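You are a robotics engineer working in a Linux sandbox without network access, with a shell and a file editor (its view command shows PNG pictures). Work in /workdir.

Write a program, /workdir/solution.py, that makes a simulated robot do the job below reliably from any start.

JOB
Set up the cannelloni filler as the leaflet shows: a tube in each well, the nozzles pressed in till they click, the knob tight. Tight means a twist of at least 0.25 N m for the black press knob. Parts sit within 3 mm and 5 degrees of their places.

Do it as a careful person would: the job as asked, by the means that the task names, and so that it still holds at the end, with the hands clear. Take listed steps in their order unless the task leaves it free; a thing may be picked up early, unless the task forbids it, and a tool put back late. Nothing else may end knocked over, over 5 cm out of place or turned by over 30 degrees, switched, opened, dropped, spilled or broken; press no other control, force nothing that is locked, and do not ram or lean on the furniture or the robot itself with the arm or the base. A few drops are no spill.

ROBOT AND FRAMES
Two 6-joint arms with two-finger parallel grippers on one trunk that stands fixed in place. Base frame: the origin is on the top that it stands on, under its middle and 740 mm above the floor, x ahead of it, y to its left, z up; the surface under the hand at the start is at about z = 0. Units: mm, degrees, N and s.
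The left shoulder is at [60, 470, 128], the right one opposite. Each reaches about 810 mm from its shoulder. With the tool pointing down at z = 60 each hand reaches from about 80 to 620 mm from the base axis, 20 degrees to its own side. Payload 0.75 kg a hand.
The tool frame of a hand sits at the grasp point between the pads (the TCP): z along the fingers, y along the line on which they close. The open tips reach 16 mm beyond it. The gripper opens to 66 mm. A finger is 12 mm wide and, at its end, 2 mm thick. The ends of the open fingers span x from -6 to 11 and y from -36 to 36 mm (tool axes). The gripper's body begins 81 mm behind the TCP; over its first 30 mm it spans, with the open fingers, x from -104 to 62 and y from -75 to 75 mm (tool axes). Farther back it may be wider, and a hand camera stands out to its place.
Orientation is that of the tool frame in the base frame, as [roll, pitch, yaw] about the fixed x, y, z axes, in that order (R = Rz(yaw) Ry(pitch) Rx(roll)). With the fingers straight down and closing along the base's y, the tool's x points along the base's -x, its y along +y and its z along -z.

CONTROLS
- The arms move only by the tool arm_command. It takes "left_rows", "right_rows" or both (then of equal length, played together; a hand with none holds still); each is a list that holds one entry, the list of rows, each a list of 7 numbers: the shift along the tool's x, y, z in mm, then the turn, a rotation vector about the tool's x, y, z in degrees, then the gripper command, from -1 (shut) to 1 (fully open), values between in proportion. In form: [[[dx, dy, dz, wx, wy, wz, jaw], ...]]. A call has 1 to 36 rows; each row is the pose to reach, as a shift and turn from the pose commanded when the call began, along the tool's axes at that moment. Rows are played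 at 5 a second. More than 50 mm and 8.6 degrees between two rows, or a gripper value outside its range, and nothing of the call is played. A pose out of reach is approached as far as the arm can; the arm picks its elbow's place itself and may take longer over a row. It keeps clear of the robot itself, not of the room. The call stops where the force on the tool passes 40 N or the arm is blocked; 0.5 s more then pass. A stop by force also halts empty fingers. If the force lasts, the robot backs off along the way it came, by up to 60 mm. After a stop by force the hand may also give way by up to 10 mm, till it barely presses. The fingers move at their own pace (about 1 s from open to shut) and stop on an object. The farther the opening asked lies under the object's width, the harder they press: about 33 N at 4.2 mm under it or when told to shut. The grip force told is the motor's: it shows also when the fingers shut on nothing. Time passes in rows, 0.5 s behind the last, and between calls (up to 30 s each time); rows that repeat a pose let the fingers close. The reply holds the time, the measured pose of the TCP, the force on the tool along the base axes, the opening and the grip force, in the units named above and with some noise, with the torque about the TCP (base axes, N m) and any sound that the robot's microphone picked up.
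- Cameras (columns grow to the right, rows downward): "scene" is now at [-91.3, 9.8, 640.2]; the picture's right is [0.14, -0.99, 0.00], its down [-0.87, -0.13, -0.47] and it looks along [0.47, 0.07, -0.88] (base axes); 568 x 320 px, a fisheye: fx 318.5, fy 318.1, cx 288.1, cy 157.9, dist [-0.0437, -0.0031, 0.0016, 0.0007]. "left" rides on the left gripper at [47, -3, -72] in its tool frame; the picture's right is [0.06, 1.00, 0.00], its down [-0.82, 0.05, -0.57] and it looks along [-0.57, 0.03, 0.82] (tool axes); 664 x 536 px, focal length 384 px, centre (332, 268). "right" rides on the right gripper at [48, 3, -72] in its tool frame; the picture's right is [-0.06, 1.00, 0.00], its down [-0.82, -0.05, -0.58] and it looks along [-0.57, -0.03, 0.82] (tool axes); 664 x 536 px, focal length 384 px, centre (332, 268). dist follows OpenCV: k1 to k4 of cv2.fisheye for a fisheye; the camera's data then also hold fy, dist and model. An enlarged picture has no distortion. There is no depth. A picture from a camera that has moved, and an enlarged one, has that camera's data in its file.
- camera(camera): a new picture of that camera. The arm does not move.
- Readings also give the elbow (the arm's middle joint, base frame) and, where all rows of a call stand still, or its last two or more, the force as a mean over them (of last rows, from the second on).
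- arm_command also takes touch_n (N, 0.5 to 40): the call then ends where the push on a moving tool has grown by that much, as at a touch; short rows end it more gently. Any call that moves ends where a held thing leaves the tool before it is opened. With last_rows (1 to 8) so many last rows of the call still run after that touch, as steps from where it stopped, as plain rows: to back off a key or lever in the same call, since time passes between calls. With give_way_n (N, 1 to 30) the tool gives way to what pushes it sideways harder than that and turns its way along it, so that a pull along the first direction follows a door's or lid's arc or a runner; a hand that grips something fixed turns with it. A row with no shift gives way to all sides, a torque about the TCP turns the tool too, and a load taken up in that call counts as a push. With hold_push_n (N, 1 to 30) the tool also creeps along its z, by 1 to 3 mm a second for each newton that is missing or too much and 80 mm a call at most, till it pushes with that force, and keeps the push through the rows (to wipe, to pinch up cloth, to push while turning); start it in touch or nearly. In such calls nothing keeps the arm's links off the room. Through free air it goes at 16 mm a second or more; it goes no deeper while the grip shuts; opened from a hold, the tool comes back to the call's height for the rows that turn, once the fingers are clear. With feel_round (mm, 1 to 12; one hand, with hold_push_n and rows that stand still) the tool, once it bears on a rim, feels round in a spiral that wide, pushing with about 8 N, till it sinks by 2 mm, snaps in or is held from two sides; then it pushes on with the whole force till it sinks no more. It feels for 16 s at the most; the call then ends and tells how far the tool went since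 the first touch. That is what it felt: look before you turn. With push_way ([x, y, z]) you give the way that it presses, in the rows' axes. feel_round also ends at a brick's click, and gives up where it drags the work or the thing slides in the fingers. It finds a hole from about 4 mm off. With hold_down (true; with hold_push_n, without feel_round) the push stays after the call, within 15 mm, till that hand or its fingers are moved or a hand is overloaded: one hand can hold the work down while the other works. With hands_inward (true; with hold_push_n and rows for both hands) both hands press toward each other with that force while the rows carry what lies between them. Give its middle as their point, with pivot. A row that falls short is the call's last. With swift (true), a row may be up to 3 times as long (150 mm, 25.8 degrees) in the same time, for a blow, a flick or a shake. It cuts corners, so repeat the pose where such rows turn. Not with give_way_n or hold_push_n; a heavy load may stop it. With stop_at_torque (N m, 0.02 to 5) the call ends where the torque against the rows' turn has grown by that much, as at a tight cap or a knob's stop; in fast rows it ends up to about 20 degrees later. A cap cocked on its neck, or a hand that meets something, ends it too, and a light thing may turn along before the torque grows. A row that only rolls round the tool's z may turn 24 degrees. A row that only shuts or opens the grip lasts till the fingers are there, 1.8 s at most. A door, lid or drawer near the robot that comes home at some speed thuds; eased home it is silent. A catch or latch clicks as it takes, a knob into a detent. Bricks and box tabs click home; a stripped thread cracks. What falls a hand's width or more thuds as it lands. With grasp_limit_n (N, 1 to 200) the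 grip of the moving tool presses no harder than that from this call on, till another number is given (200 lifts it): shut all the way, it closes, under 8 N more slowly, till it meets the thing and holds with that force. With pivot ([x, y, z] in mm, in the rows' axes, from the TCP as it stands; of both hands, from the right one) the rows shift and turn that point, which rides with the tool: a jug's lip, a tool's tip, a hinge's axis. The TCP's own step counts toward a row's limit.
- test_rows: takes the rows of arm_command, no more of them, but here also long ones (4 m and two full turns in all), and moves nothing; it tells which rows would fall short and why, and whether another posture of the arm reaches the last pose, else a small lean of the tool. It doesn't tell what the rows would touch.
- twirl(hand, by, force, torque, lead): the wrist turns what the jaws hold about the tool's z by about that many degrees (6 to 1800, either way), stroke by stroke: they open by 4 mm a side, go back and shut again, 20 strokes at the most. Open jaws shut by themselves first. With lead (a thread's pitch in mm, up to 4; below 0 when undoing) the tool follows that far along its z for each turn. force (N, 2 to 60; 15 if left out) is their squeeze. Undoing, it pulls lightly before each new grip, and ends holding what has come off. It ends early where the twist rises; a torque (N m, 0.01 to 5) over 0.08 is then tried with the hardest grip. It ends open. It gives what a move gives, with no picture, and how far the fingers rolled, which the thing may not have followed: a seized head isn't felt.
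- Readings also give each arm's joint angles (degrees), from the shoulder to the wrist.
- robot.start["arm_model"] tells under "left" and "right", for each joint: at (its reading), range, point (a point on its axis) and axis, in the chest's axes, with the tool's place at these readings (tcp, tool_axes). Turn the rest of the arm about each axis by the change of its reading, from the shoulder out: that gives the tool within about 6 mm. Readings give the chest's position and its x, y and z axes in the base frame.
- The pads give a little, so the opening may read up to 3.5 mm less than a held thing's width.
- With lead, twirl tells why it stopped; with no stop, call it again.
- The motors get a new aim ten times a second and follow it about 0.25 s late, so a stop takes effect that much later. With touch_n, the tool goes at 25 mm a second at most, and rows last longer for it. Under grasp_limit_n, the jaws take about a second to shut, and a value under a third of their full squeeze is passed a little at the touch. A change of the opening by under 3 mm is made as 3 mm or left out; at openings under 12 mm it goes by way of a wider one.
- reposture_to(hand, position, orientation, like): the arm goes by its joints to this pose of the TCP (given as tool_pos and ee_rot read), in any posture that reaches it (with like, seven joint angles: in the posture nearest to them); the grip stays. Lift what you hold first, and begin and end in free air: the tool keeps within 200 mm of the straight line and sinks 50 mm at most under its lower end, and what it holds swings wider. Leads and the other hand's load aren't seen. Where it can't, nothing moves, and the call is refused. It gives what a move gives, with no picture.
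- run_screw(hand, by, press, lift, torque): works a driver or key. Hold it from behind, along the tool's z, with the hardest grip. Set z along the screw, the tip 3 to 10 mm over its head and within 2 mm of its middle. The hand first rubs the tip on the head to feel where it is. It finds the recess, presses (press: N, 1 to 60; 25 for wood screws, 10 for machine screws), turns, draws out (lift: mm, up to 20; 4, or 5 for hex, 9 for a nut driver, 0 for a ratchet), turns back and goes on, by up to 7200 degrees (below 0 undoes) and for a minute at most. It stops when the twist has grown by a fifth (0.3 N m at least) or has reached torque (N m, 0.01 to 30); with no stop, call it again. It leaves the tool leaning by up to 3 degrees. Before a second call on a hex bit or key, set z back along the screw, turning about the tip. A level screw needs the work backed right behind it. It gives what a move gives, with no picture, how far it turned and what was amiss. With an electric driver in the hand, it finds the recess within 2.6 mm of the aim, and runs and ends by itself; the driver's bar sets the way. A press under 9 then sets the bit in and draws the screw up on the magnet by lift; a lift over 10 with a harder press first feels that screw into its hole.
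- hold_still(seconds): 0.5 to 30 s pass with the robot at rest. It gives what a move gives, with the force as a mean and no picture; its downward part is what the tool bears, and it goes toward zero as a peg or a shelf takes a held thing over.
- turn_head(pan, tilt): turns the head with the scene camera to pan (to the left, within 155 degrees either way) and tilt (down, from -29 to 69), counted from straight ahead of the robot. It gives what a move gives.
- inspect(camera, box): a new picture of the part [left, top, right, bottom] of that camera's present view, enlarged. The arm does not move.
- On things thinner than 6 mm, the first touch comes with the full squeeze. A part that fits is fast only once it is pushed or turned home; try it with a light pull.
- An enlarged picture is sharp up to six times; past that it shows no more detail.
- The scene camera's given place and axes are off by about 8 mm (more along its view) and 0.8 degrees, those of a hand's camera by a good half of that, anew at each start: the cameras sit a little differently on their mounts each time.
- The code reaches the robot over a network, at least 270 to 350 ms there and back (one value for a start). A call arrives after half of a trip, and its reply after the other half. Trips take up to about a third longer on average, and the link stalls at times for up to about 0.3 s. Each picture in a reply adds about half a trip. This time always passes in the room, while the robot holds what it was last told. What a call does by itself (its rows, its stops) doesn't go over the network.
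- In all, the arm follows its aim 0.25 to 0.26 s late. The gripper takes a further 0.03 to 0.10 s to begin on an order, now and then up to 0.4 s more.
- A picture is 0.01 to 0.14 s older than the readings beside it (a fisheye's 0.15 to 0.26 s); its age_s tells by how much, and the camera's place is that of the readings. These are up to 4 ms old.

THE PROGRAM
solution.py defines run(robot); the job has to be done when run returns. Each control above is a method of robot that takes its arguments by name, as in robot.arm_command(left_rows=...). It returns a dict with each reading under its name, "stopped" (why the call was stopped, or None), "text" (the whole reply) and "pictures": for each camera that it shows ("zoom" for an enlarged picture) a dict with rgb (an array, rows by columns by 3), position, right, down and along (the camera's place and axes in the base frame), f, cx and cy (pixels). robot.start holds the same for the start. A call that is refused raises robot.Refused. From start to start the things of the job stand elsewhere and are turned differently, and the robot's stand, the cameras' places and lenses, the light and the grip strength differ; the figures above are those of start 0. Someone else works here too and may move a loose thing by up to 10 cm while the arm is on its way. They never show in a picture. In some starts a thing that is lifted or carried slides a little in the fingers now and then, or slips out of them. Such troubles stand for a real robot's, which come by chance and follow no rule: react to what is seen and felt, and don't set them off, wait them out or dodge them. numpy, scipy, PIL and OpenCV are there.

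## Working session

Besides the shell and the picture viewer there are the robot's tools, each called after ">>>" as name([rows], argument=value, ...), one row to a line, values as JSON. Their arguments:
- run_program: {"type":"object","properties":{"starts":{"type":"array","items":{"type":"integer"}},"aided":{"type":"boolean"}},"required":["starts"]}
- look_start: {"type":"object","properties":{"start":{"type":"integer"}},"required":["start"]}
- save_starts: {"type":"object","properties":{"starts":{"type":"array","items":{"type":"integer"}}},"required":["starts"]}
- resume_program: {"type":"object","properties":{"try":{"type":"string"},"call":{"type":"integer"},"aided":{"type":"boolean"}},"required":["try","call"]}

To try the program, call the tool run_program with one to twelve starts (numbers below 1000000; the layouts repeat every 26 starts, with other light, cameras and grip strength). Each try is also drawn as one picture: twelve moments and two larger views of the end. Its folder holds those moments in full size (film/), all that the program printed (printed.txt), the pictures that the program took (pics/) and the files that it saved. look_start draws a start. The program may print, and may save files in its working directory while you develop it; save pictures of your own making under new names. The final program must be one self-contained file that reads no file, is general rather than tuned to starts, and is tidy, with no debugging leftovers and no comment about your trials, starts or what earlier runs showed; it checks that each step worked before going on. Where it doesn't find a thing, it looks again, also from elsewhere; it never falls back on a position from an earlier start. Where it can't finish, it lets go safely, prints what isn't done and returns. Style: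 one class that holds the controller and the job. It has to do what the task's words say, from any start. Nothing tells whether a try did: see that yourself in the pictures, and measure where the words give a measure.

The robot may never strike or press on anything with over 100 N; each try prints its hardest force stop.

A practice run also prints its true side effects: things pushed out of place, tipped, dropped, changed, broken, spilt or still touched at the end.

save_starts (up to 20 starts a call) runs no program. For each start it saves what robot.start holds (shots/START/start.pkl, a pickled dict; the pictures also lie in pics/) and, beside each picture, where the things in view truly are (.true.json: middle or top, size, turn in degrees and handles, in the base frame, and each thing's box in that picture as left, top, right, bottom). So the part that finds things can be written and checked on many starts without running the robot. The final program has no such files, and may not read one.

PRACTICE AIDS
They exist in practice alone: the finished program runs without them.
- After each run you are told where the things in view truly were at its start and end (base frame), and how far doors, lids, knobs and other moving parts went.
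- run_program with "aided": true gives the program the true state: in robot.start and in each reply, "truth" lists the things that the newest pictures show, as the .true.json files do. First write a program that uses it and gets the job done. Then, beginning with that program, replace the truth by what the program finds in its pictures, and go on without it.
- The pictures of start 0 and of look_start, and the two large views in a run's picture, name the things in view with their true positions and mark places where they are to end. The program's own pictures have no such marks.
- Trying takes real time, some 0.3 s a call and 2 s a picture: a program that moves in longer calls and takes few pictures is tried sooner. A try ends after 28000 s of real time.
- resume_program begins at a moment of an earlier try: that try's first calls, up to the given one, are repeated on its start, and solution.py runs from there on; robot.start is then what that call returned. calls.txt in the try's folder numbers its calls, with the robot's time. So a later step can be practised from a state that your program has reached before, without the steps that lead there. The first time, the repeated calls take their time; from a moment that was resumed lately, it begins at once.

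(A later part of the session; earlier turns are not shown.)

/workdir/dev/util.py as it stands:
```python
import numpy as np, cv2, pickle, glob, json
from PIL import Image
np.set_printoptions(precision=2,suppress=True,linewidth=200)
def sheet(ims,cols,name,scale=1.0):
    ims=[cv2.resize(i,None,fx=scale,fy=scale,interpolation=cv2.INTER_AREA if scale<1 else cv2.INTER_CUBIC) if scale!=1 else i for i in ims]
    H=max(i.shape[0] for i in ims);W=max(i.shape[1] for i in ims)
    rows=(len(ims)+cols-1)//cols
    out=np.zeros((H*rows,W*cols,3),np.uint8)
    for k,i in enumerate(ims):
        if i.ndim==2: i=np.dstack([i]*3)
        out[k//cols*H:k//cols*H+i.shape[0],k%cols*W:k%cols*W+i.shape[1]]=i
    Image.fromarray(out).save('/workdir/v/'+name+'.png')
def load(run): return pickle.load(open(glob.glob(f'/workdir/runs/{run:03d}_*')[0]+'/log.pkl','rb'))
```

```bash
cd /workdir && cat dev/ev.sh dev/lg.sh; cat dev/tail.py; bash dev/lg.sh 031_start82 290 440 220 | cut -c1-220 | head -150
```

```text
#!/bin/bash
# ev.sh run [from to]: events
awk -v a=${2:-0} -v b=${3:-99999} '$1+0>=a && $1+0<=b' /workdir/runs/$1/log.txt | grep -E "DROP|SETBACK|FOUND|RELAY|EARLY|${PAT:-xxxx}" | sed -E 's/  +/ /g; s/\[ /[/g; s/ \]/]/g; s/array//g; s/Setback: //' | cut -c1-${4:-200}
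#!/bin/bash
# lg.sh run from to : compact log
awk -v a=$2 -v b=$3 '$1+0>=a && $1+0<=b' /workdir/runs/$1/log.txt | sed -E 's/ dq \[[^]]*\]//; s/  +/ /g; s/\[ /[/g; s/ \]/]/g; s/array//g' | cut -c1-${4:-170}


# ======== DEV ONLY
import os, pickle, time, traceback, re
np.set_printoptions(precision=1, suppress=True, linewidth=200)
DEV = Record(calls=0, n=0, log=None, truth={}, ctx='')
def say(*a):
    DEV.log.write('%3d %s\n' % (DEV.calls, ' '.join(str(x) for x in a))); DEV.log.flush()
DEV.drop_in = None; DROP = {}; DEV.drops = Counter()
DEV.last = ''; _print = print
def print(*a):
    DEV.last = ' '.join(str(x) for x in a); _print('[%d]' % DEV.calls, DEV.last[:150])
    if DEV.last.startswith('Setback'): say('SETBACK', DEV.last)
class Proxy:
    def __init__(s, robot): s.r = robot; s.start = robot.start; s.Refused = robot.Refused; os.makedirs('tape', exist_ok=True); pickle.dump(robot.start, open('tape/0000.pkl', 'wb'))
    def __getattr__(s, name):
        def call(**kw):
            if name == 'arm_command' and DEV.drop_in is not None:
                key = next(k for k in kw if k.endswith('_rows')); rows = kw[key][0]; n = DEV.drop_in
                if len(rows) > n:
                    DEV.drop_in = None; say('DROP', DEV.drop_kind, 'row', n)
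                    jaw = min(1, 2 * (PARTS[DEV.drop_kind].width + 14) / 66 - 1)
                    n = min(n, 33); rows = (rows + [rows[-1]] * 3)[:n + 3]
                    call(**{key: [rows[:n] + [row[:6] + [jaw] for row in rows[n:]]]})
                    r = dict(call(**{key: [[[0, 0, 0, 0, 0, 0, jaw]] * 3]})); r['stopped'] = 'let go for a test'
                    return r
                DEV.drop_in -= len(rows)
            r = getattr(s.r, name)(**kw); DEV.calls += 1
            pickle.dump((DEV.calls, name, kw, r), open('tape/%04d.pkl' % DEV.calls, 'wb'))
            extra = [l for l in r['text'].split('\n') if not re.match(r'(time|left_|right_|chest|head pan|taken$|.*stops so far|.* joints allow|.* times; it has)', l)]
            if extra or r['stopped']: say('  TEXT', name, r['stopped'], ' | '.join(extra)[:600])
            if r.get('truth'): DEV.truth = r['truth']
            return r
        return call
def name_of(shape): return next((k for k in SHAPES if SHAPES[k] is shape), 'fingers' if shape.hulls else 'disc')
def overlay(view, shape, fit, guess, tag):
    im = (255 * (view.rgb / 255.) ** .75).astype(np.uint8)
    for pose, c, r in ((guess, (255, 255, 0), 0), (fit.pose, (255, 0, 255), 1)):
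        for u in project(view, apply(pose, outline(view, shape, pose)[:, :3]))[0]: cv2.circle(im, tuple(int(x) for x in u.round()), r, c, -1)
    DEV.n += 1; label = '%03d_%d_%s_%s' % (DEV.calls, DEV.n, tag, name_of(shape))
    cv2.putText(im, '%s %.2f %d' % (label, fit.share, fit.count), (4, im.shape[0] - 8), 0, .6, (255, 255, 0), 2)
    cv2.imwrite('ov/%s.jpg' % label, im[..., ::-1])
    say('  fit', tag, name_of(shape), 'share %.2f n %d' % (fit.share, fit.count), fit.change)
def _wrap_fit(f):
    def g(view, shape, guess, *a, **k):
        fit = f(view, shape, guess, *a, **k); who = traceback.extract_stack()[-2].name
        if who not in ('on_table', '<genexpr>', 'sightings', 'locate', 'table_fits', '<listcomp>', 'seated', 'perched') and not (who == 'refit' and view.rgb.shape[0] == 568): overlay(view, shape, fit, guess, who)
        return fit
    return g
locate, refine = _wrap_fit(locate), _wrap_fit(refine)
class Dev(Filler):
    def send(self, arm, orders, **o):
        before = arm.order
        try: super().send(arm, orders, **o)
        finally:
            h = arm.hand; who = [f.name for f in traceback.extract_stack()[-6:-1] if f.name not in ('follow', 'send', '_')][-2:]
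            say('/'.join(who), h[0], len(orders), 'pad', apply(self.tool(arm), PAD), 'err', apply(self.tool(arm), PAD) - apply(self.tool(arm, arm.goal), PAD), 'dq', np.array2string(self.joints(arm) - arm.goal, precision=2),
                'F', np.array(self.reply[h + '_ft_force']), 'w', self.width(arm), self.reply[h + '_finger_force'])
            pickle.dump(dict(call=DEV.calls, hand=h, who=who, before=before, order=arm.order, read=self.reading(arm), way=arm.way, held=arm.held and arm.held.kind,
                             wrench=self.reply[h + '_ft_force'] + self.reply[h + '_wrist_torque']), DEV.servo); DEV.servo.flush()
    def lift(self, arm):
        k = arm.held.kind
        if traceback.extract_stack()[-2].name == 'pick' and DEV.drops[k] < DROP.get(k, (0, 0))[1] and DEV.dice.random() < DROP[k][0]:
            DEV.drop_kind = k; DEV.drop_in = int(DEV.dice.integers(3, 22) if DEV.dice.random() < 0.6 else DEV.dice.integers(22, 48)); DEV.drops[k] += 1
        super().lift(arm)
    def measure_anchor(self, view, anchor):
        k = next((a.held.kind for a in self.arms if a.held), None)
        if k in HOVER and not DEV.drops['hover', k] and DEV.dice.random() < HOVER[k]: DEV.drops['hover', k] = 1; DEV.drop_kind = k; DEV.drop_in = 0
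        return super().measure_anchor(view, anchor)
    def let_go(self, arm):
        DEV.drop_in = None; super().let_go(arm)
    def holds(self, arm, thing):
        return super().holds(arm, thing) and self.reply[arm.hand + '_finger_force'] > 0.5 if DROP else super().holds(arm, thing)
    def discover(self, views, kinds, *a, **k):
        n = len(self.things); t = time.process_time(); super().discover(views, kinds, *a, **k)
        for th in self.things[n:] if self.ready else []: say('FOUND', th.kind, apply(th.pose, th.shape.middle), 'tilt %.0f' % tilt_of(th.pose), traceback.extract_stack()[-2].name, '%.0fs' % (time.process_time() - t))
    def search(self, views=None):
        super().search(views)
        if self.ready: say('TRUTH', *['%s%s t%s' % (t['name'].split()[-1][:3], np.array(t['centre']).astype(int), t.get('tilt')) for t in DEV.truth or [] if t['name'].split()[-1] in self.lost])
    def restate_order(self, arm):
        super().restate_order(arm); say('restate', arm.hand, self.reply[arm.hand + '_joint angles'])
    def calibrate(self):
        super().calibrate()
        if self.evidence: a = self.evidence[-1].arm; say('  calib', self.base.pose[:2, 3], a.offset, a.stand, untwist(inverse(CAMERA_MOUNT[a.hand]) @ a.mount))
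    def skew(self, d):
        v = super().skew(d); say('  skew %.1f' % v); return v
    def plan(self, kind):
        t = time.process_time(); p = super().plan(kind)
        say('PLAN', kind, '%.1fs' % (time.process_time() - t), p and (p.arm.hand, p.thing.pose[:3, 3], 'tilt %.0f' % (180 - tilt_of(p.grip)), 'cost %.1f' % p.cost, 'slot' if p.slot is not None else 'RELAY', (p.slot if p.slot is not None else p.spot)[:3, 3]))
        return p
    def early_plan(self, kind):
        t = time.process_time(); p = super().early_plan(kind)
        if p: say('EARLY', p.thing.kind, '%.1fs' % (time.process_time() - t), p.arm.hand, p.thing.pose[:3, 3], 'tilt %.0f' % (180 - tilt_of(p.grip)), 'cost %.1f' % p.cost, p.spot[:3, 3])
        return p
    def survey(self, views=None):
        v = super().survey(views); say('SURVEY', *['%s%s' % (t.kind[:3], apply(t.pose, t.shape.middle).round().astype(int)) for t in self.things if not t.placed]); return v
    def recover(self):
        say('RECOVER', DEV.last)
        super().recover()
    def roll(self, arm, angle, step, **o):
        super().roll(arm, angle, step, **o); say('   >> roll %.0f' % angle, 'q3 %.1f q6 %.1f' % tuple(self.reading(arm)[[2, 5]]), 'tilt %.1f' % (180 - tilt_of(self.tool(arm))), 'T', self.reply[arm.hand + '_wrist_torque'][2])
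    def take(self, kind):
        d = dict(vars(self)); d.pop('robot'); d.pop('reply'); d.pop('prepare', None)
        things = [t.shape for t in self.things]
        for t in self.things: t.shape = None
        pickle.dump(d, open('ck/%d.pkl' % DEV.calls, 'wb'))
        for t, s in zip(self.things, things): t.shape = s
        say('ADVANCE', kind, 'cpu %.0f' % time.process_time(), 'wall %.0f' % (time.time() - DEV.t0))
        super().take(kind)
def run(robot):
    os.makedirs('ov', exist_ok=True); os.makedirs('ck', exist_ok=True); DEV.log = open('log.txt', 'w'); DEV.servo = open('servo.pkl', 'wb'); DEV.t0 = time.time()
    job = Dev(Proxy(robot)); DEV.dice = np.random.default_rng(SEED + int(robot.start['pictures']['scene']['rgb'].sum()) if 'scene' in (robot.start.get('pictures') or {}) else SEED)
    try:
        if RESUME:
            vars(job).update(pickle.load(open('/workdir/runs/%s/ck/%d.pkl' % RESUME, 'rb'))); DEV.calls = RESUME[1]
            for t in job.things: t.shape = SHAPES[t.kind]
            job.ready = True
        job.work()
    except Exception:
        say(traceback.format_exc()); print('FAILED at call', DEV.calls, traceback.format_exc().split('\n')[-2])
    print('placed', sum(t.placed for t in job.things), 'cpu %.0f wall %.0f' % (time.process_time(), time.time() - DEV.t0))
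def _finder(name):
    f = getattr(Filler, name)
    def g(self, view, kind, *a):
        fits = f(self, view, kind, *a); good = [x for x in fits if x.quality > 0.3 and not self.collides(SHAPES[kind], x.pose)]
        if good and kind in self.lost: say('  CAND', name, kind, *['%s t%.0f sh%.2f n%d q%.2f;' % (apply(x.pose, SHAPES[kind].middle).round().astype(int), tilt_of(x.pose), x.share, x.count, x.quality) for x in good])
        return fits
    setattr(Dev, name, g)
for _n in ('on_table', 'seated', 'perched'): _finder(_n)
SKIP = (); SEED = 0; HOVER = {}
_remaining = Filler.remaining
Dev.remaining = lambda self, kind: 0 if kind in SKIP else _remaining(self, kind)
290 fit refit nozzle share 0.97 n 94 [-1.3 -1.4 -1.2 0.1 -0. 0.9]
291 pick/glide r 4 pad [386. -111.2 37.6] err [-0.3 1.4 -1.5] F [1.5 0.7 2.4] w 38.4 0.1
292 pick/glide r 6 pad [386.7 -113.5 13.2] err [0.3 -0.9 0.1] F [0. 1.7 2.5] w 38.4 0.1
293 settle/nudge r 3 pad [387.6 -112.5 13.2] err [1.2 -0. -0.5] F [-3.4 -3.1 -0.3] w 38.4 0.0
294 settle/nudge r 3 pad [385.6 -114.3 11.9] err [-0.8 -1.8 -1.3] F [3.1 3.1 -2.2] w 38.4 0.0
295 settle/nudge r 3 pad [387.3 -110.3 16.3] err [0.9 2.2 2.8] F [0. -0.9 -4.] w 38.4 0.2
296 settle/nudge r 3 pad [384.1 -114.4 10.1] err [-2.3 -1.9 -3.] F [0.7 1.3 1.3] w 38.4 0.0
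297 settle/nudge r 4 pad [388.1 -110.3 16.2] err [1.7 2.3 3.] F [0.9 0.2 -4.2] w 38.4 0.1
298 settle/nudge r 4 pad [384.8 -113.4 11.9] err [-1.6 -0.9 -1.2] F [-0.1 0.2 2.7] w 38.4 0.0
299 settle/nudge r 3 pad [387.3 -111.9 13.5] err [1. 0.6 0.2] F [-4.6 -4.8 0.6] w 38.4 0.0
300 pick/set_jaws r 3 pad [388.3 -111.9 13.5] err [1. -0. -0.] F [-0.3 -0.5 1.1] w 22.5 27.7
301 lift/glide r 6 pad [386.3 -113.8 36.9] err [-1. -1.9 -1.6] F [1.9 1. -4.3] w 22.5 28.0
302 fit measure_grip nozzle share 0.95 n 78 [-0.7 0.1 0.7 0.1 -0.1 0.6]
304 TEXT arm_command stopped in row 30 (right hand): the held thing left the tool; the commanded pose is now the measured one stopped in row 30 (right hand): the held thing left the tool; the commanded pose is now the me
304 travel/cross r 61 pad [151.1 73.3 49.3] err [0. 0. 0.] F [-0.1 -1. 3.] w 0.0 19.5
304 SETBACK Setback: the right arm was stopped: stopped in row 30 (right hand): the held thing left the tool; the commanded pose is now the measured one.
304 RECOVER Setback: the right arm was stopped: stopped in row 30 (right hand): the held thing left the tool; the commanded pose is now the measured one.
306 park/cross r 39 pad [377.7 -421.4 289.5] err [0.4 2.9 2.5] F [7.2 1.6 3.9] w 0.0 19.8
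307 restate right [9.1, -4.9, 0.0, 81.8, 0.0, 102.9, 9.5]
310 CAND on_table nozzle [150 61 21] t180 sh0.71 n82 q0.69;
310 CAND seated nozzle [277 33 103] t2 sh0.67 n35 q0.40;
310 CAND on_table nozzle [151 61 21] t180 sh0.69 n80 q0.37;
310 FOUND nozzle [150.1 60.6 21.5] tilt 180 survey 1s
310 SURVEY bas[323 8 20] lea[536 -11 3] blo[264 -193 18] pis[430 -264 20] bar[295 -468 28] noz[457 49 11] kno[540 -418 9] noz[150 61 21]
310 TRUTH noz[325 60 111] t0 noz[368 35 111] t0 noz[148 62 22] t0 noz[324 -40 111] t0 noz[459 51 10] t77 noz[368 -15 111] t0
310 ADVANCE nozzle cpu 71 wall 776
310 PLAN nozzle 0.4s ('left', ([439.4, 60.2, 6.5]), 'tilt 77', 'cost 16.9', 'RELAY', ([140. , -50.9, 5.5]))
312 travel/cross l 44 pad [480.1 43.8 58.5] err [4.1 -3.2 -1.] F [2.8 -1.6 1.4] w 37.7 0.1
313 fit refit nozzle share 0.97 n 94 [-0.2 -0.2 -0.3 -0. -0.1 0.1]
314 pick/glide l 10 pad [472.1 45.9 39.] err [-1. 3.2 -1.8] F [12.8 -13.9 0.] w 37.7 0.0
315 pick/glide l 11 pad [471.3 40.5 13.4] err [-0.4 0.1 -1.6] F [-6.9 6. 0.4] w 37.7 0.1
316 pick/set_jaws l 3 pad [471.5 40. 11.5] err [0.1 -0.5 -1.9] F [5.6 -4.8 1.7] w 22.5 27.8
317 lift/glide l 11 pad [471.8 39.8 40.1] err [0.4 -0.7 1.8] F [-9.3 10.4 -0.4] w 22.5 27.8
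318 fit measure_grip nozzle share 0.94 n 77 [-0.6 -0.1 0.5 -0. -0.2 -0.]
319 travel/cross l 29 pad [143.5 -16.9 35.5] err [3.7 -4.6 -0.7] F [0.4 -0.9 2.5] w 22.5 27.9
320 fit measure_grip nozzle share 0.94 n 79 [-0.2 -0. 0.4 0. 0.3 0.1]
321 lay/glide l 5 pad [142.4 -9.9 18.4] err [2.5 2.1 -0.3] F [0.7 -1.8 1.9] w 22.5 27.8
322 lay/nudge l 5 pad [139.6 -12.9 11.3] err [-0.3 -0.9 0.4] F [-2.1 10. 1.7] w 22.5 28.0
323 let_go/set_jaws l 3 pad [139.6 -12.9 11.1] err [-0.3 -0.9 0.2] F [-0.8 7.4 -0.6] w 32.5 0.1
324 let_go/glide l 7 pad [140.4 -11.4 54.] err [-2.7 1. -1.8] F [-0.2 -0.7 -4.2] w 32.5 0.0
324 ADVANCE nozzle cpu 72 wall 803
324 PLAN nozzle 0.2s ('right', ([139.8, -51.8, 5.5]), 'tilt 52', 'cost 10.7', 'slot', ([-50., 0., -20.]))
325 park/cross l 19 pad [377.7 412.4 289.] err [2.7 -2.4 -0.8] F [7. -1.1 3.9] w 32.5 0.0
326 travel/cross r 24 pad [138.9 6. 54.7] err [-0.9 0.9 -0.3] F [0. 4.4 2.6] w 37.9 0.0
327 fit refit nozzle share 0.98 n 94 [1.5 1.9 0.5 0.1 -0. -2.1]
327 fit refit nozzle share 0.31 n 36 [-3.6 5.1 0.5 0.1 -0. 0.1]
328 pick/glide r 5 pad [143.5 -1. 38.6] err [1.2 0. 0.2] F [2. 14. -0.9] w 37.9 0.1
329 pick/glide r 6 pad [141.1 -12. 14.6] err [-0.8 -0.1 -0.2] F [2.7 11.9 -1.6] w 37.9 0.0
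330 pick/set_jaws r 3 pad [141.1 -12. 14.6] err [-0. 0. 0.] F [0.9 8.3 0.] w 22.5 27.7
331 lift/glide r 6 pad [141.4 -14. 38.4] err [0.3 -2. -1.2] F [0. 3.1 -3.7] w 22.5 28.1
332 fit measure_grip nozzle share 0.94 n 79 [0.4 0.1 0.1 0.1 -0.2 -0.2]
333 travel/cross r 21 pad [280.8 -15.9 172.2] err [0.3 0.7 0.9] F [-0.2 1. 3.5] w 22.5 27.5
334 fit measure_grip nozzle share 0.96 n 81 [-0.1 -0.1 0.4 0. 0.2 -0.]
334 fit measure_disc disc share 0.95 n 256 [1.4 -0.4 0.8 0.1 0.3 0.2]
335 put/glide r 3 pad [281.6 -16.6 163.4] err [-0.1 -0.1 -0.] F [-0.3 0.8 1.9] w 22.5 28.1
335 skew -0.2
336 lower/nudge r 6 pad [282.3 -14.9 151.] err [0.4 0.5 0.6] F [-2.5 -4.5 0.7] w 22.5 28.1
337 lower/glide r 8 pad [282. -16.7 131.] err [0.3 -0.2 2.] F [-1.5 -0.3 4.7] w 22.5 27.5
338 press/push r 4 pad [282.1 -16.1 129.4] err [0.4 0.4 0.5] F [-1.5 -2.2 12.3] w 22.5 28.2
339 TEXT arm_command None heard: snap
339 press/push r 4 pad [281.9 -16.4 128.5] err [0.3 0.1 -0.4] F [-1.2 -0.7 16.7] w 22.5 28.1
340 press/push r 4 pad [282.2 -16.5 128.7] err [0.5 0. -0.2] F [0.5 -1.3 3.8] w 22.5 28.4
341 let_go/set_jaws r 3 pad [281.8 -16.4 128.2] err [-0.3 0.1 -0.5] F [-0.2 -1.1 2.3] w 32.5 0.0
342 let_go/glide r 7 pad [251.6 -35.4 155.2] err [-0.2 -0.7 -1.2] F [1.5 5.9 -1.6] w 32.5 0.1
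343 fit check nozzle share 1.00 n 49 [1.9 -0.4 -0.6 0.1 -0. 0.]
343 fit measure_disc disc share 0.97 n 276 [1.8 -0.4 0.6 0. 0.3 0.1]
343 ADVANCE nozzle cpu 74 wall 841
343 PLAN nozzle 0.4s ('left', ([150.1, 60.6, 43.]), 'tilt 126', 'cost 3.9', 'RELAY', ([140. , -21.2, 19.1]))
344 park/cross r 15 pad [377.9 -423.9 287.3] err [0.5 0.4 0.3] F [0.5 0. -2.3] w 32.5 0.1
345 travel/cross l 24 pad [178.9 85.1 46.3] err [5.4 -3.4 -0.8] F [1.5 -0.4 2.4] w 38.5 0.0
346 fit refit nozzle share 0.49 n 54 [0.5 3.1 0.9 -0. -0.3 -0.1]
346 SETBACK Setback: the nozzle is not where it was.
346 RECOVER Setback: the nozzle is not where it was.
347 back_off/set_jaws l 3 pad [179. 84.8 46.2] err [0. -0.3 -0.2] F [0.4 -0.1 2.8] w 47.5 0.1
348 back_off/glide l 7 pad [206.9 108.5 72.2] err [4.8 -4.4 -0.4] F [1. -2.4 -3.9] w 47.5 0.0
349 park/cross l 23 pad [378.3 411.8 287.7] err [3.3 -2.9 -2.1] F [1.5 -0.7 -3.4] w 47.5 0.1
352 CAND on_table nozzle [155 62 22] t180 sh0.71 n82 q0.65;
352 CAND on_table nozzle [151 61 21] t180 sh0.73 n85 q0.68;
352 SURVEY bas[323 8 20] lea[536 -11 3] blo[264 -193 18] pis[430 -264 20] bar[295 -468 28] kno[540 -418 9]
353 travel/cross l 21 pad [470.8 143.7 184.9] err [5.1 -1.5 -1.1] F [-5.8 2.5 -0.8] w 65.5 0.0
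355 travel/cross l 9 pad [208.9 159.6 183.6] err [4.7 -3.2 -2.3] F [4. -3.2 1.4] w 65.5 0.0
357 park/cross l 18 pad [377.9 410.7 287.2] err [2.9 -4.1 -2.7] F [-5.5 0.9 -4.8] w 65.5 0.1
358 travel/cross r 18 pad [93.4 -84.5 208.] err [0.1 0.1 -0.5] F [0. 1. 1.5] w 65.5 0.1
360 travel/cross r 24 pad [190.7 -519.3 208.5] err [1.6 0.8 0.1] F [3.6 -0.5 0.9] w 65.5 0.0
362 park/cross r 9 pad [378.3 -424.7 287.3] err [0.9 -0.4 0.3] F [-4.4 -0.5 -3.6] w 65.5 0.0
363 travel/cross l 12 pad [150. 570.1 208.4] err [2.5 -1.9 0.1] F [3.7 0.5 2.1] w 65.5 0.0
365 park/cross l 12 pad [380.2 411.6 287.4] err [5.2 -3.2 -2.5] F [-5.9 1.6 -4.6] w 65.5 0.1
366 travel/cross r 26 pad [617.7 -340.4 190.6] err [0.8 0.4 2.8] F [-2.1 0. 1.1] w 65.5 0.0
368 park/cross r 26 pad [378.4 -424.7 286.9] err [1.1 -0.4 -0.1] F [5.6 0.4 2.8] w 65.5 0.1
369 travel/cross l 23 pad [637.4 335.8 184.4] err [1.9 -2.8 -1.6] F [-12. 1.4 -2.] w 65.5 0.0
371 park/cross l 23 pad [378.9 413. 287.8] err [3.9 -1.8 -2.1] F [5.8 -0.6 3.7] w 65.5 0.1
372 travel/cross r 27 pad [255.6 -298.6 244.7] err [0.2 0.8 0.3] F [2.7 1.5 2.7] w 65.5 0.0
374 park/cross r 26 pad [377.5 -424.4 286.7] err [0.1 -0.1 -0.3] F [-4.3 -0.5 -5.] w 65.5 0.0
375 travel/cross l 21 pad [619.4 555.1 204.9] err [2.5 -1.6 -3.1] F [-10.3 -1.4 -3.5] w 65.5 0.0
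377 park/cross l 21 pad [378.8 412.9 288.3] err [3.8 -1.9 -1.5] F [6.8 -1.5 3.8] w 65.5 0.0
378 travel/cross r 14 pad [604.3 -551.1 208.6] err [1.4 -0.9 0.2] F [-10.9 0.2 -3.9] w 65.5 0.0
380 park/cross r 9 pad [377.3 -425.4 288.] err [-0.1 -1.1 1.] F [5.5 1.6 2.4] w 65.5 0.2
381 travel/cross l 30 pad [312.2 83.6 324.1] err [3.8 -2.7 -2.2] F [-2.7 4.6 -2.9] w 65.5 0.1
382 TRUTH noz[325 60 111] t0 noz[368 35 111] t0 noz[148 62 22] t0 noz[325 -40 111] t0 noz[282 -15 111] t0 noz[368 -15 111] t0
382 ADVANCE nozzle cpu 89 wall 923
383 park/cross l 30 pad [378.2 413.6 289.3] err [3.2 -1.2 -0.5] F [6.5 -1.4 3.8] w 65.5 0.1
386 CAND on_table nozzle [154 61 21] t180 sh0.72 n84 q0.67;
386 FOUND nozzle [154.2 61.4 21.5] tilt 180 survey 2s
386 SURVEY bas[323 8 20] lea[536 -11 3] blo[264 -193 18] pis[430 -264 20] bar[295 -468 28] kno[540 -418 9] noz[154 61 21]
386 TRUTH noz[325 60 111] t0 noz[368 35 111] t0 noz[148 62 22] t0 noz[325 -40 111] t0 noz[282 -15 111] t0 noz[368 -15 111] t0
386 PLAN nozzle 0.5s ('left', ([154.2, 61.4, 43.]), 'tilt 126', 'cost 5.8', 'RELAY', ([140. , -21.2, 19.1]))
387 travel/cross l 23 pad [172.1 91.4 46.1] err [5.5 -4.2 -1.1] F [0.7 -0.4 2.7] w 38.5 0.0
388 fit refit nozzle share 0.41 n 45 [-1.5 -1.8 0.8 0.1 -0.3 0.4]
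388 CAND on_table nozzle [125 8 22] t180 sh0.57 n64 q0.31;
388 SETBACK Setback: the nozzle is not where it was.
388 RECOVER Setback: the nozzle is not where it was.
389 park/cross l 23 pad [378. 412.4 286.5] err [3. -2.4 -3.4] F [1.2 -0.1 -4.5] w 38.5 0.1
392 CAND on_table nozzle [150 61 21] t180 sh0.66 n77 q0.41;
392 CAND on_table nozzle [151 61 21] t180 sh0.69 n80 q0.40;
392 SURVEY bas[323 8 20] lea[536 -11 3] blo[264 -193 18] pis[430 -264 20] bar[295 -468 28] kno[540 -418 9]
393 travel/cross l 21 pad [469. 144.8 184.2] err [3.2 -0.3 -1.7] F [-7.2 3.5 -1.6] w 65.5 0.1
395 park/cross l 21 pad [378.1 412.5 288.9] err [3.1 -2.2 -0.9] F [6.9 -0.4 2.8] w 65.5 0.2
397 travel/cross r 43 pad [98. -39.9 188.9] err [0.4 0.9 -0.6] F [-0.3 5.2 0.6] w 65.5 0.1
400 park/cross r 43 pad [377. -423.9 285.4] err [-0.4 0.4 -1.6] F [-5. -0.1 -3.6] w 65.5 0.1
401 travel/cross l 14 pad [87.8 147.7 207.7] err [3.7 -4. -0.6] F [-0.9 -0.6 3.3] w 65.5 0.0
403 travel/cross l 18 pad [192.4 537.8 207.7] err [3.1 -2.2 -0.6] F [4.4 0.6 1.4] w 65.5 0.0
405 park/cross l 9 pad [378. 411.8 286.8] err [3. -3. -3.] F [-4.1 1. -5.] w 65.5 0.0
406 travel/cross r 14 pad [225.7 -557.9 207.7] err [0.5 -1. 1.] F [4.8 0.3 0.7] w 65.5 0.0
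408 travel/cross r 32 pad [481.6 -116. 206.3] err [1.8 1. 1.6] F [-9.2 -5. -3.7] w 65.5 0.0
411 travel/cross r 54 pad [637.6 -304.7 206.1] err [1.7 0.2 -2.3] F [-9.3 -1.3 -4.5] w 65.5 0.1
413 park/cross r 24 pad [377.4 -425. 286.5] err [0. -0.8 -0.5] F [7.1 1.6 2.8] w 65.5 0.2
414 travel/cross l 29 pad [624.1 284.5 206.7] err [3.5 -0.5 -1.6] F [-12.2 3.3 -3.6] w 65.5 0.1
417 travel/cross l 43 pad [619.2 555.9 207.6] err [2.3 -0.8 -0.4] F [5.2 1.5 -0.3] w 65.5 0.1
419 park/cross l 21 pad [378.9 412.9 288.6] err [3.9 -1.9 -1.2] F [7.5 -0.9 3.3] w 65.5 0.0
420 travel/cross r 15 pad [109.8 -45.7 208.2] err [-0.7 -0.3 -2.4] F [-2. -3. 0.1] w 65.5 0.1
422 travel/cross r 27 pad [602.6 -551.1 210.] err [-0.3 -0.8 1.5] F [-8.8 0.8 -2.5] w 65.5 0.0
424 park/cross r 9 pad [377.8 -423.5 287.8] err [0.4 0.8 0.8] F [6.1 0.8 2.4] w 65.5 0.1
425 travel/cross l 13 pad [81.4 182.1 206.7] err [5. -3.1 -1.6] F [0. -0.2 1.4] w 65.5 0.0
427 travel/cross l 15 pad [136.5 567.8 208.6] err [4. -4.3 0.3] F [3.3 1.2 2.] w 65.5 0.0
429 park/cross l 12 pad [377. 412.1 288.5] err [2. -2.7 -1.3] F [-5.8 1. -2.9] w 65.5 0.1
430 travel/cross r 26 pad [631.6 -286. 210.] err [0.5 1.6 1.6] F [-11.8 -3.7 -5.2] w 65.5 0.1
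431 TRUTH noz[325 60 111] t0 noz[368 35 111] t0 noz[148 62 22] t0 noz[325 -40 111] t0 noz[282 -15 111] t0 noz[368 -15 111] t0
431 ADVANCE nozzle cpu 109 wall 1029
432 park/cross r 21 pad [378.3 -423.7 286.6] err [0.9 0.6 -0.4] F [6.2 1.7 3.8] w 65.5 0.1
435 CAND on_table nozzle [154 61 21] t180 sh0.72 n84 q0.67;
435 CAND on_table nozzle [151 61 21] t180 sh0.68 n79 q0.40;
435 FOUND nozzle [154.1 61.4 21.5] tilt 180 survey 1s
435 SURVEY bas[323 8 20] lea[536 -11 3] blo[264 -193 18] pis[430 -264 20] bar[295 -468 28] kno[540 -418 9] noz[154 61 21]
435 TRUTH noz[325 60 111] t0 noz[368 35 111] t0 noz[148 62 22] t0 noz[325 -40 111] t0 noz[282 -15 111] t0 noz[368 -15 111] t0
435 PLAN nozzle 0.4s ('right', ([154. , 61.3, 43.]), 'tilt 135', 'cost 5.9', 'RELAY', ([125. , -15. , 19.1]))
436 travel/cross r 20 pad [131.8 38. 52.7] err [-1.7 1. 0.2] F [-1.6 1.1 2.7] w 37.5 0.1
437 fit refit nozzle share 0.20 n 22 [0.6 1.3 1.1 0. 0. 0.]
437 SETBACK Setback: the nozzle is not where it was.
437 RECOVER Setback: the nozzle is not where it was.
438 back_off/set_jaws r 3 pad [131.7 37.8 52.2] err [-0.1 -0.2 -0.5] F [-0.6 1.6 2.5] w 46.5 0.0
```

View /workdir/runs/031_start82/film.png

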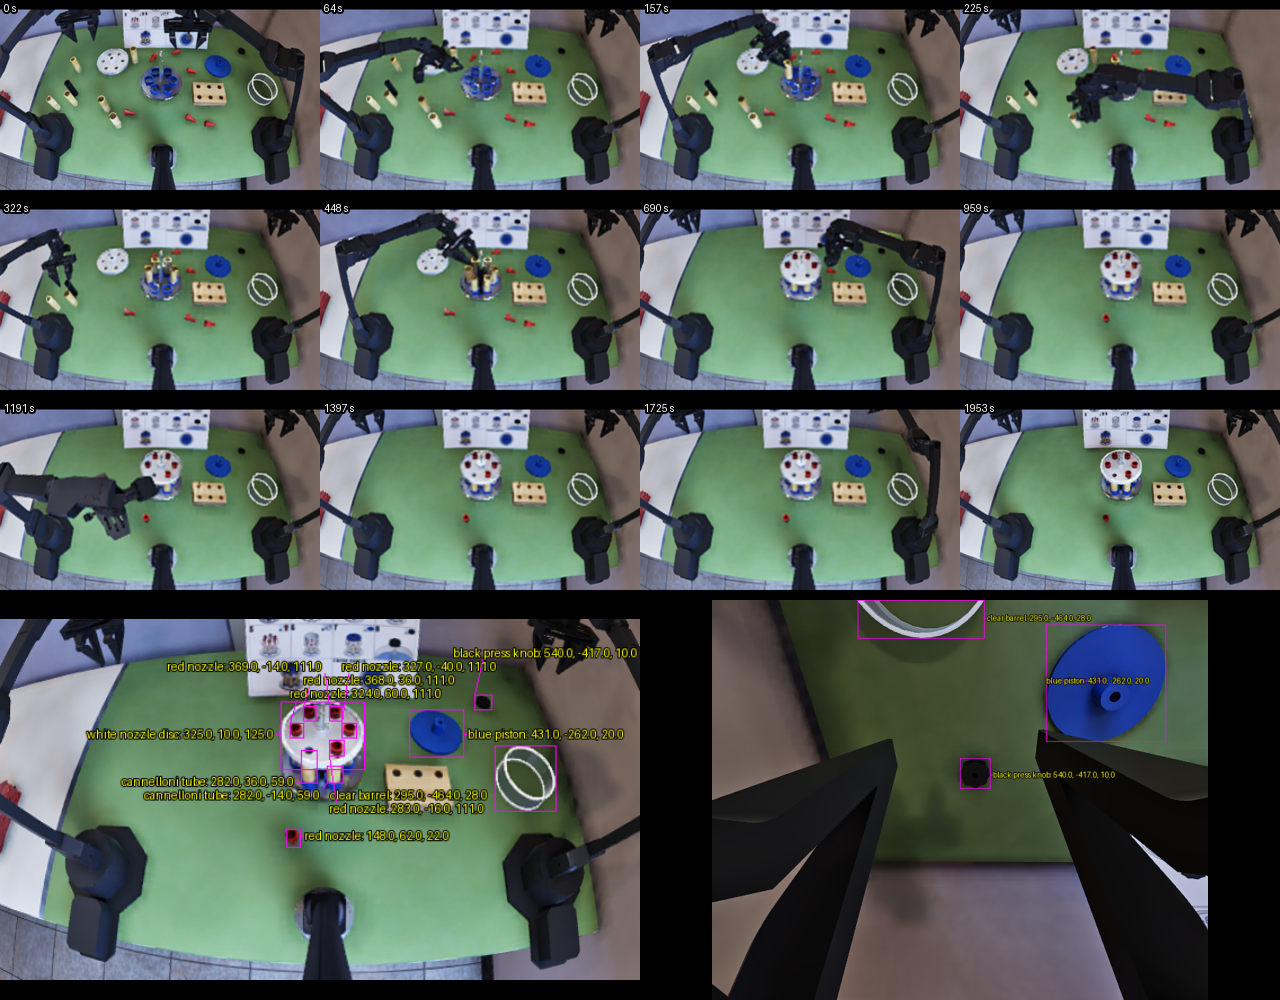

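```bash
cd /workdir && cat dev/ed.py; cat dev/ov.py; bash dev/lg.sh 031_start84 0 30 200 | head -40; bash dev/lg.sh 031_start87 145 175 200 | head -60
```

```text
def sub(path, a, b, n=1):
    path={'g':'src/1_geometry.py','v':'src/2_vision.py','a':'src/3_arm.py','s':'src/4_see.py','j':'src/5_job.py','t':'dev/tail.py'}.get(path,path)
    s=open('/workdir/'+path).read(); assert s.count(a)>=1,(path,a); open('/workdir/'+path,'w').write(s.replace(a,b) if n==0 else s.replace(a,b,n))
def method(path, name, text):
    "replace a method (or top-level function) whole"
    import re
    path={'g':'src/1_geometry.py','v':'src/2_vision.py','a':'src/3_arm.py','s':'src/4_see.py','j':'src/5_job.py','t':'dev/tail.py'}.get(path,path)
    s=open('/workdir/'+path).read()
    m=re.search(r'^(    |)def %s\(.*\n(?:(?:\1 .*|)\n)*'%name,s,re.M); assert m,name
    tail=m.group(0)[len(m.group(0).rstrip('\n')):]
    open('/workdir/'+path,'w').write(s[:m.start()]+(text.strip('\n')+tail if text.strip() else '')+s[m.end():])
"ov.py run cols scale pattern...: contact sheet of overlays"
import sys,glob; sys.path.insert(0,'/workdir/dev')
from util import *
d=sys.argv[1] if sys.argv[1].startswith('/') else '/workdir/runs/'+sys.argv[1]
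fs=[f for p in sys.argv[4:] for f in sorted(glob.glob(d+'/ov/'+p+'*'))]
print(len(fs))
sheet([np.array(Image.open(f)) for f in fs],int(sys.argv[2]),'ov',float(sys.argv[3]))
 0 ADVANCE preparing cpu 0 wall 0
 1 take/prepare l 13 pad [378.3 416.5 288.] err [-0.7 -2.5 0.1] F [6.2 -2. 3.] w 66.0 0.0
 2 restate left [9.1, -5.2, 0.0, 82.1, -0.2, 102.9, 8.9]
 3 take/prepare r 11 pad [379.6 -419.5 287.2] err [0.6 -0.4 -0.7] F [-0.7 0.1 2.6] w 66.0 0.1
 4 restate right [8.9, -4.9, 0.0, 82.2, 0.1, 102.8, 8.9]
 16 SETBACK Setback: the filler's base is not in sight.
 16 RECOVER Setback: the filler's base is not in sight.
 16 ADVANCE preparing cpu 27 wall 120
 17 take/prepare l 8 pad [380.3 419.5 289.1] err [1.3 0.5 1.2] F [-1.2 0.6 1.4] w 66.0 0.1
 18 restate left [8.7, -4.9, 0.0, 81.6, 0.3, 102.9, 8.8]
 19 take/prepare r 8 pad [379.4 -418.2 289.4] err [0.4 0.8 1.5] F [-2.2 -1.4 -0.7] w 66.0 0.2
 20 restate right [9.3, -4.8, 0.0, 81.6, -0.2, 103.3, 9.1]
 28 SURVEY bas[343 -85 21] lea[575 -77 0] blo[283 -294 18] dis[509 305 16] pis[472 -282 20] bar[346 -545 27] tub[400 68 45] tub[123 -117 45] tub[314 128 45] tub[255 248 45] tub[258 317 45] tub[520 7 4
 29 travel/cross l 14 pad [310.5 -23.1 220.2] err [-1.1 -1.2 -0.] F [-4.1 8.6 -3.5] w 66.0 0.2
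 30 fit calibrate_arm base share 0.96 n 584 [3.3 -16.4 5.1 -2.7 0.3 3.7]
 30 fit calibrate_arm fingers share 0.99 n 107 [0.1 0.3 1.4 -0. -0.2 0.3]
 30 calib [328.2 -98.1] [-0.5 -0.3 -0.2 3.6 -1.6 1.9] [0. 0. 0.] [0.1 -0.3 -1.4 0.1 0.2 -0.3]
145 settle/nudge l 8 pad [231.1 -65.7 112.4] err [-0.2 -2.1 1.4] F [-0.9 5.2 -0.5] w 26.6 6.2
146 settle/nudge l 8 pad [230.9 -62.4 110.5] err [-0.9 0.7 -1.9] F [1.8 -17.2 0.9] w 26.6 6.2
147 settle/nudge l 8 pad [232.3 -62.7 110.3] err [0.6 0.8 -1.7] F [-0.4 7.1 0.1] w 26.6 5.9
148 settle/nudge l 8 pad [232.4 -66. 119.5] err [0.7 -2.5 7.5] F [0.8 -14.4 1.3] w 26.6 6.1
149 settle/nudge l 9 pad [232.3 -61.1 105.2] err [0.5 2.6 -6.8] F [0. 3.2 1.1] w 26.6 6.7
150 settle/nudge l 9 pad [232.1 -63.5 113.4] err [0.3 -0.4 1.3] F [0.4 -0.6 -4.7] w 26.6 6.1
151 lower/nudge l 11 pad [231.1 -65.8 100.6] err [-0.8 -0.9 1.6] F [-0.5 1.6 1.] w 26.6 5.8
152 lower/nudge l 10 pad [231.5 -66.3 94.] err [-0.4 -0.5 4.6] F [-0.4 2.5 2.2] w 26.6 6.2
153 fit measure_grip tube share 0.96 n 72 [-0.2 0. 0.3 0.4 0.4 0.2]
154 let_go/set_jaws l 3 pad [232.1 -66.8 90.7] err [0.2 -1. 1.2] F [-2.2 13.5 -1.7] w 36.5 0.1
155 let_go/glide l 15 pad [210.1 -71.4 129.2] err [-0.3 0.6 1.2] F [0.1 -1.6 1.3] w 36.5 0.1
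156 fit check tube share 0.97 n 103 [5.8 1.1 1.3 0.3 0.1 0.]
156 SETBACK Setback: the tube is not in its place.
156 RECOVER Setback: the tube is not in its place.
157 park/cross l 34 pad [378.8 425.7 288.8] err [0.9 -1.3 -0.2] F [5.7 -1.3 3.8] w 36.5 0.1
160 SURVEY bas[274 -38 20] lea[480 -42 4] blo[217 -239 18] dis[401 327 15] pis[386 -244 21] bar[257 -505 27] tub[229 -69 60] sle[144 147 48] noz[88 -101 10] noz[120 -352 10] noz[39 -306 10] noz[249 -3
160 TRUTH
160 ADVANCE tube cpu 60 wall 476
160 PLAN tube 0.1s ('right', ([229.6, -69.4, 15.]), 'tilt 30', 'cost 8.0', 'slot', ([-50., 0., 14.]))
161 travel/cross r 35 pad [211.8 -81.6 130.9] err [1.4 0.6 1.1] F [0.1 1.2 3.8] w 43.7 0.0
162 fit refit tube share 0.99 n 99 [1.1 4.7 -0.4 0. 0.7 -0.]
162 fit refit nozzle share 0.93 n 94 [0.1 0.3 -0.2 0. 0.1 1.]
163 pick/glide r 4 pad [217.9 -73.4 111.6] err [-2.2 -1.4 -1.5] F [-1.6 -5.8 0.3] w 43.7 0.1
164 pick/glide r 6 pad [230.8 -63.4 91.3] err [0.3 1.1 0.8] F [-2.4 -5. 0.4] w 43.7 0.2
165 settle/nudge r 3 pad [232. -63.1 91.3] err [1.4 1.4 1.2] F [-0.3 1. 2.9] w 43.7 0.1
166 settle/nudge r 3 pad [230.3 -63.8 90.1] err [-0.2 0.7 -0.4] F [1.6 7. -1.6] w 43.7 0.0
167 pick/set_jaws r 3 pad [229.7 -65.7 88.9] err [-0.5 -1.9 -1.3] F [1.3 2.9 -0.7] w 25.5 4.8
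168 lift/glide r 6 pad [227.5 -66.7 115.5] err [-2.7 -3. -4.2] F [-0.4 0.4 -5.1] w 25.8 4.8
169 fit measure_grip tube share 0.68 n 50 [-0.6 0.2 1.2 -0.3 -0.3 -0.2]
169 fit measure_grip tube share 0.93 n 69 [-0.2 -0.1 1.6 0.8 1.9 0.4]
170 travel/cross r 3 pad [229.2 -65.5 118.7] err [-0.3 -0.8 -1.1] F [-2. -5.5 -1.6] w 25.8 4.6
171 fit measure_grip tube share 0.86 n 64 [-0. 0. 0.1 0. 0.1 0.]
171 fit measure_anchor base share 0.94 n 222 [-0.2 0.3 -0.2 -0.2 -0. 0.]
172 put/glide r 3 pad [229.4 -62.8 111.9] err [0.5 1.6 1.2] F [0.3 -0.3 2.5] w 25.8 4.8
173 settle/nudge r 3 pad [229.7 -65. 111.6] err [0.5 -0.4 -0.3] F [1.2 8.2 -1.] w 25.8 5.0
174 lower/nudge r 6 pad [228.6 -62.6 97.8] err [-1.2 -0.3 0.1] F [-0.6 -6.3 -0.6] w 25.8 5.1
175 lower/nudge r 5 pad [229. -59.9 89.4] err [-1.1 0.9 1.3] F [-2.1 -6. 1.3] w 25.8 5.1
```

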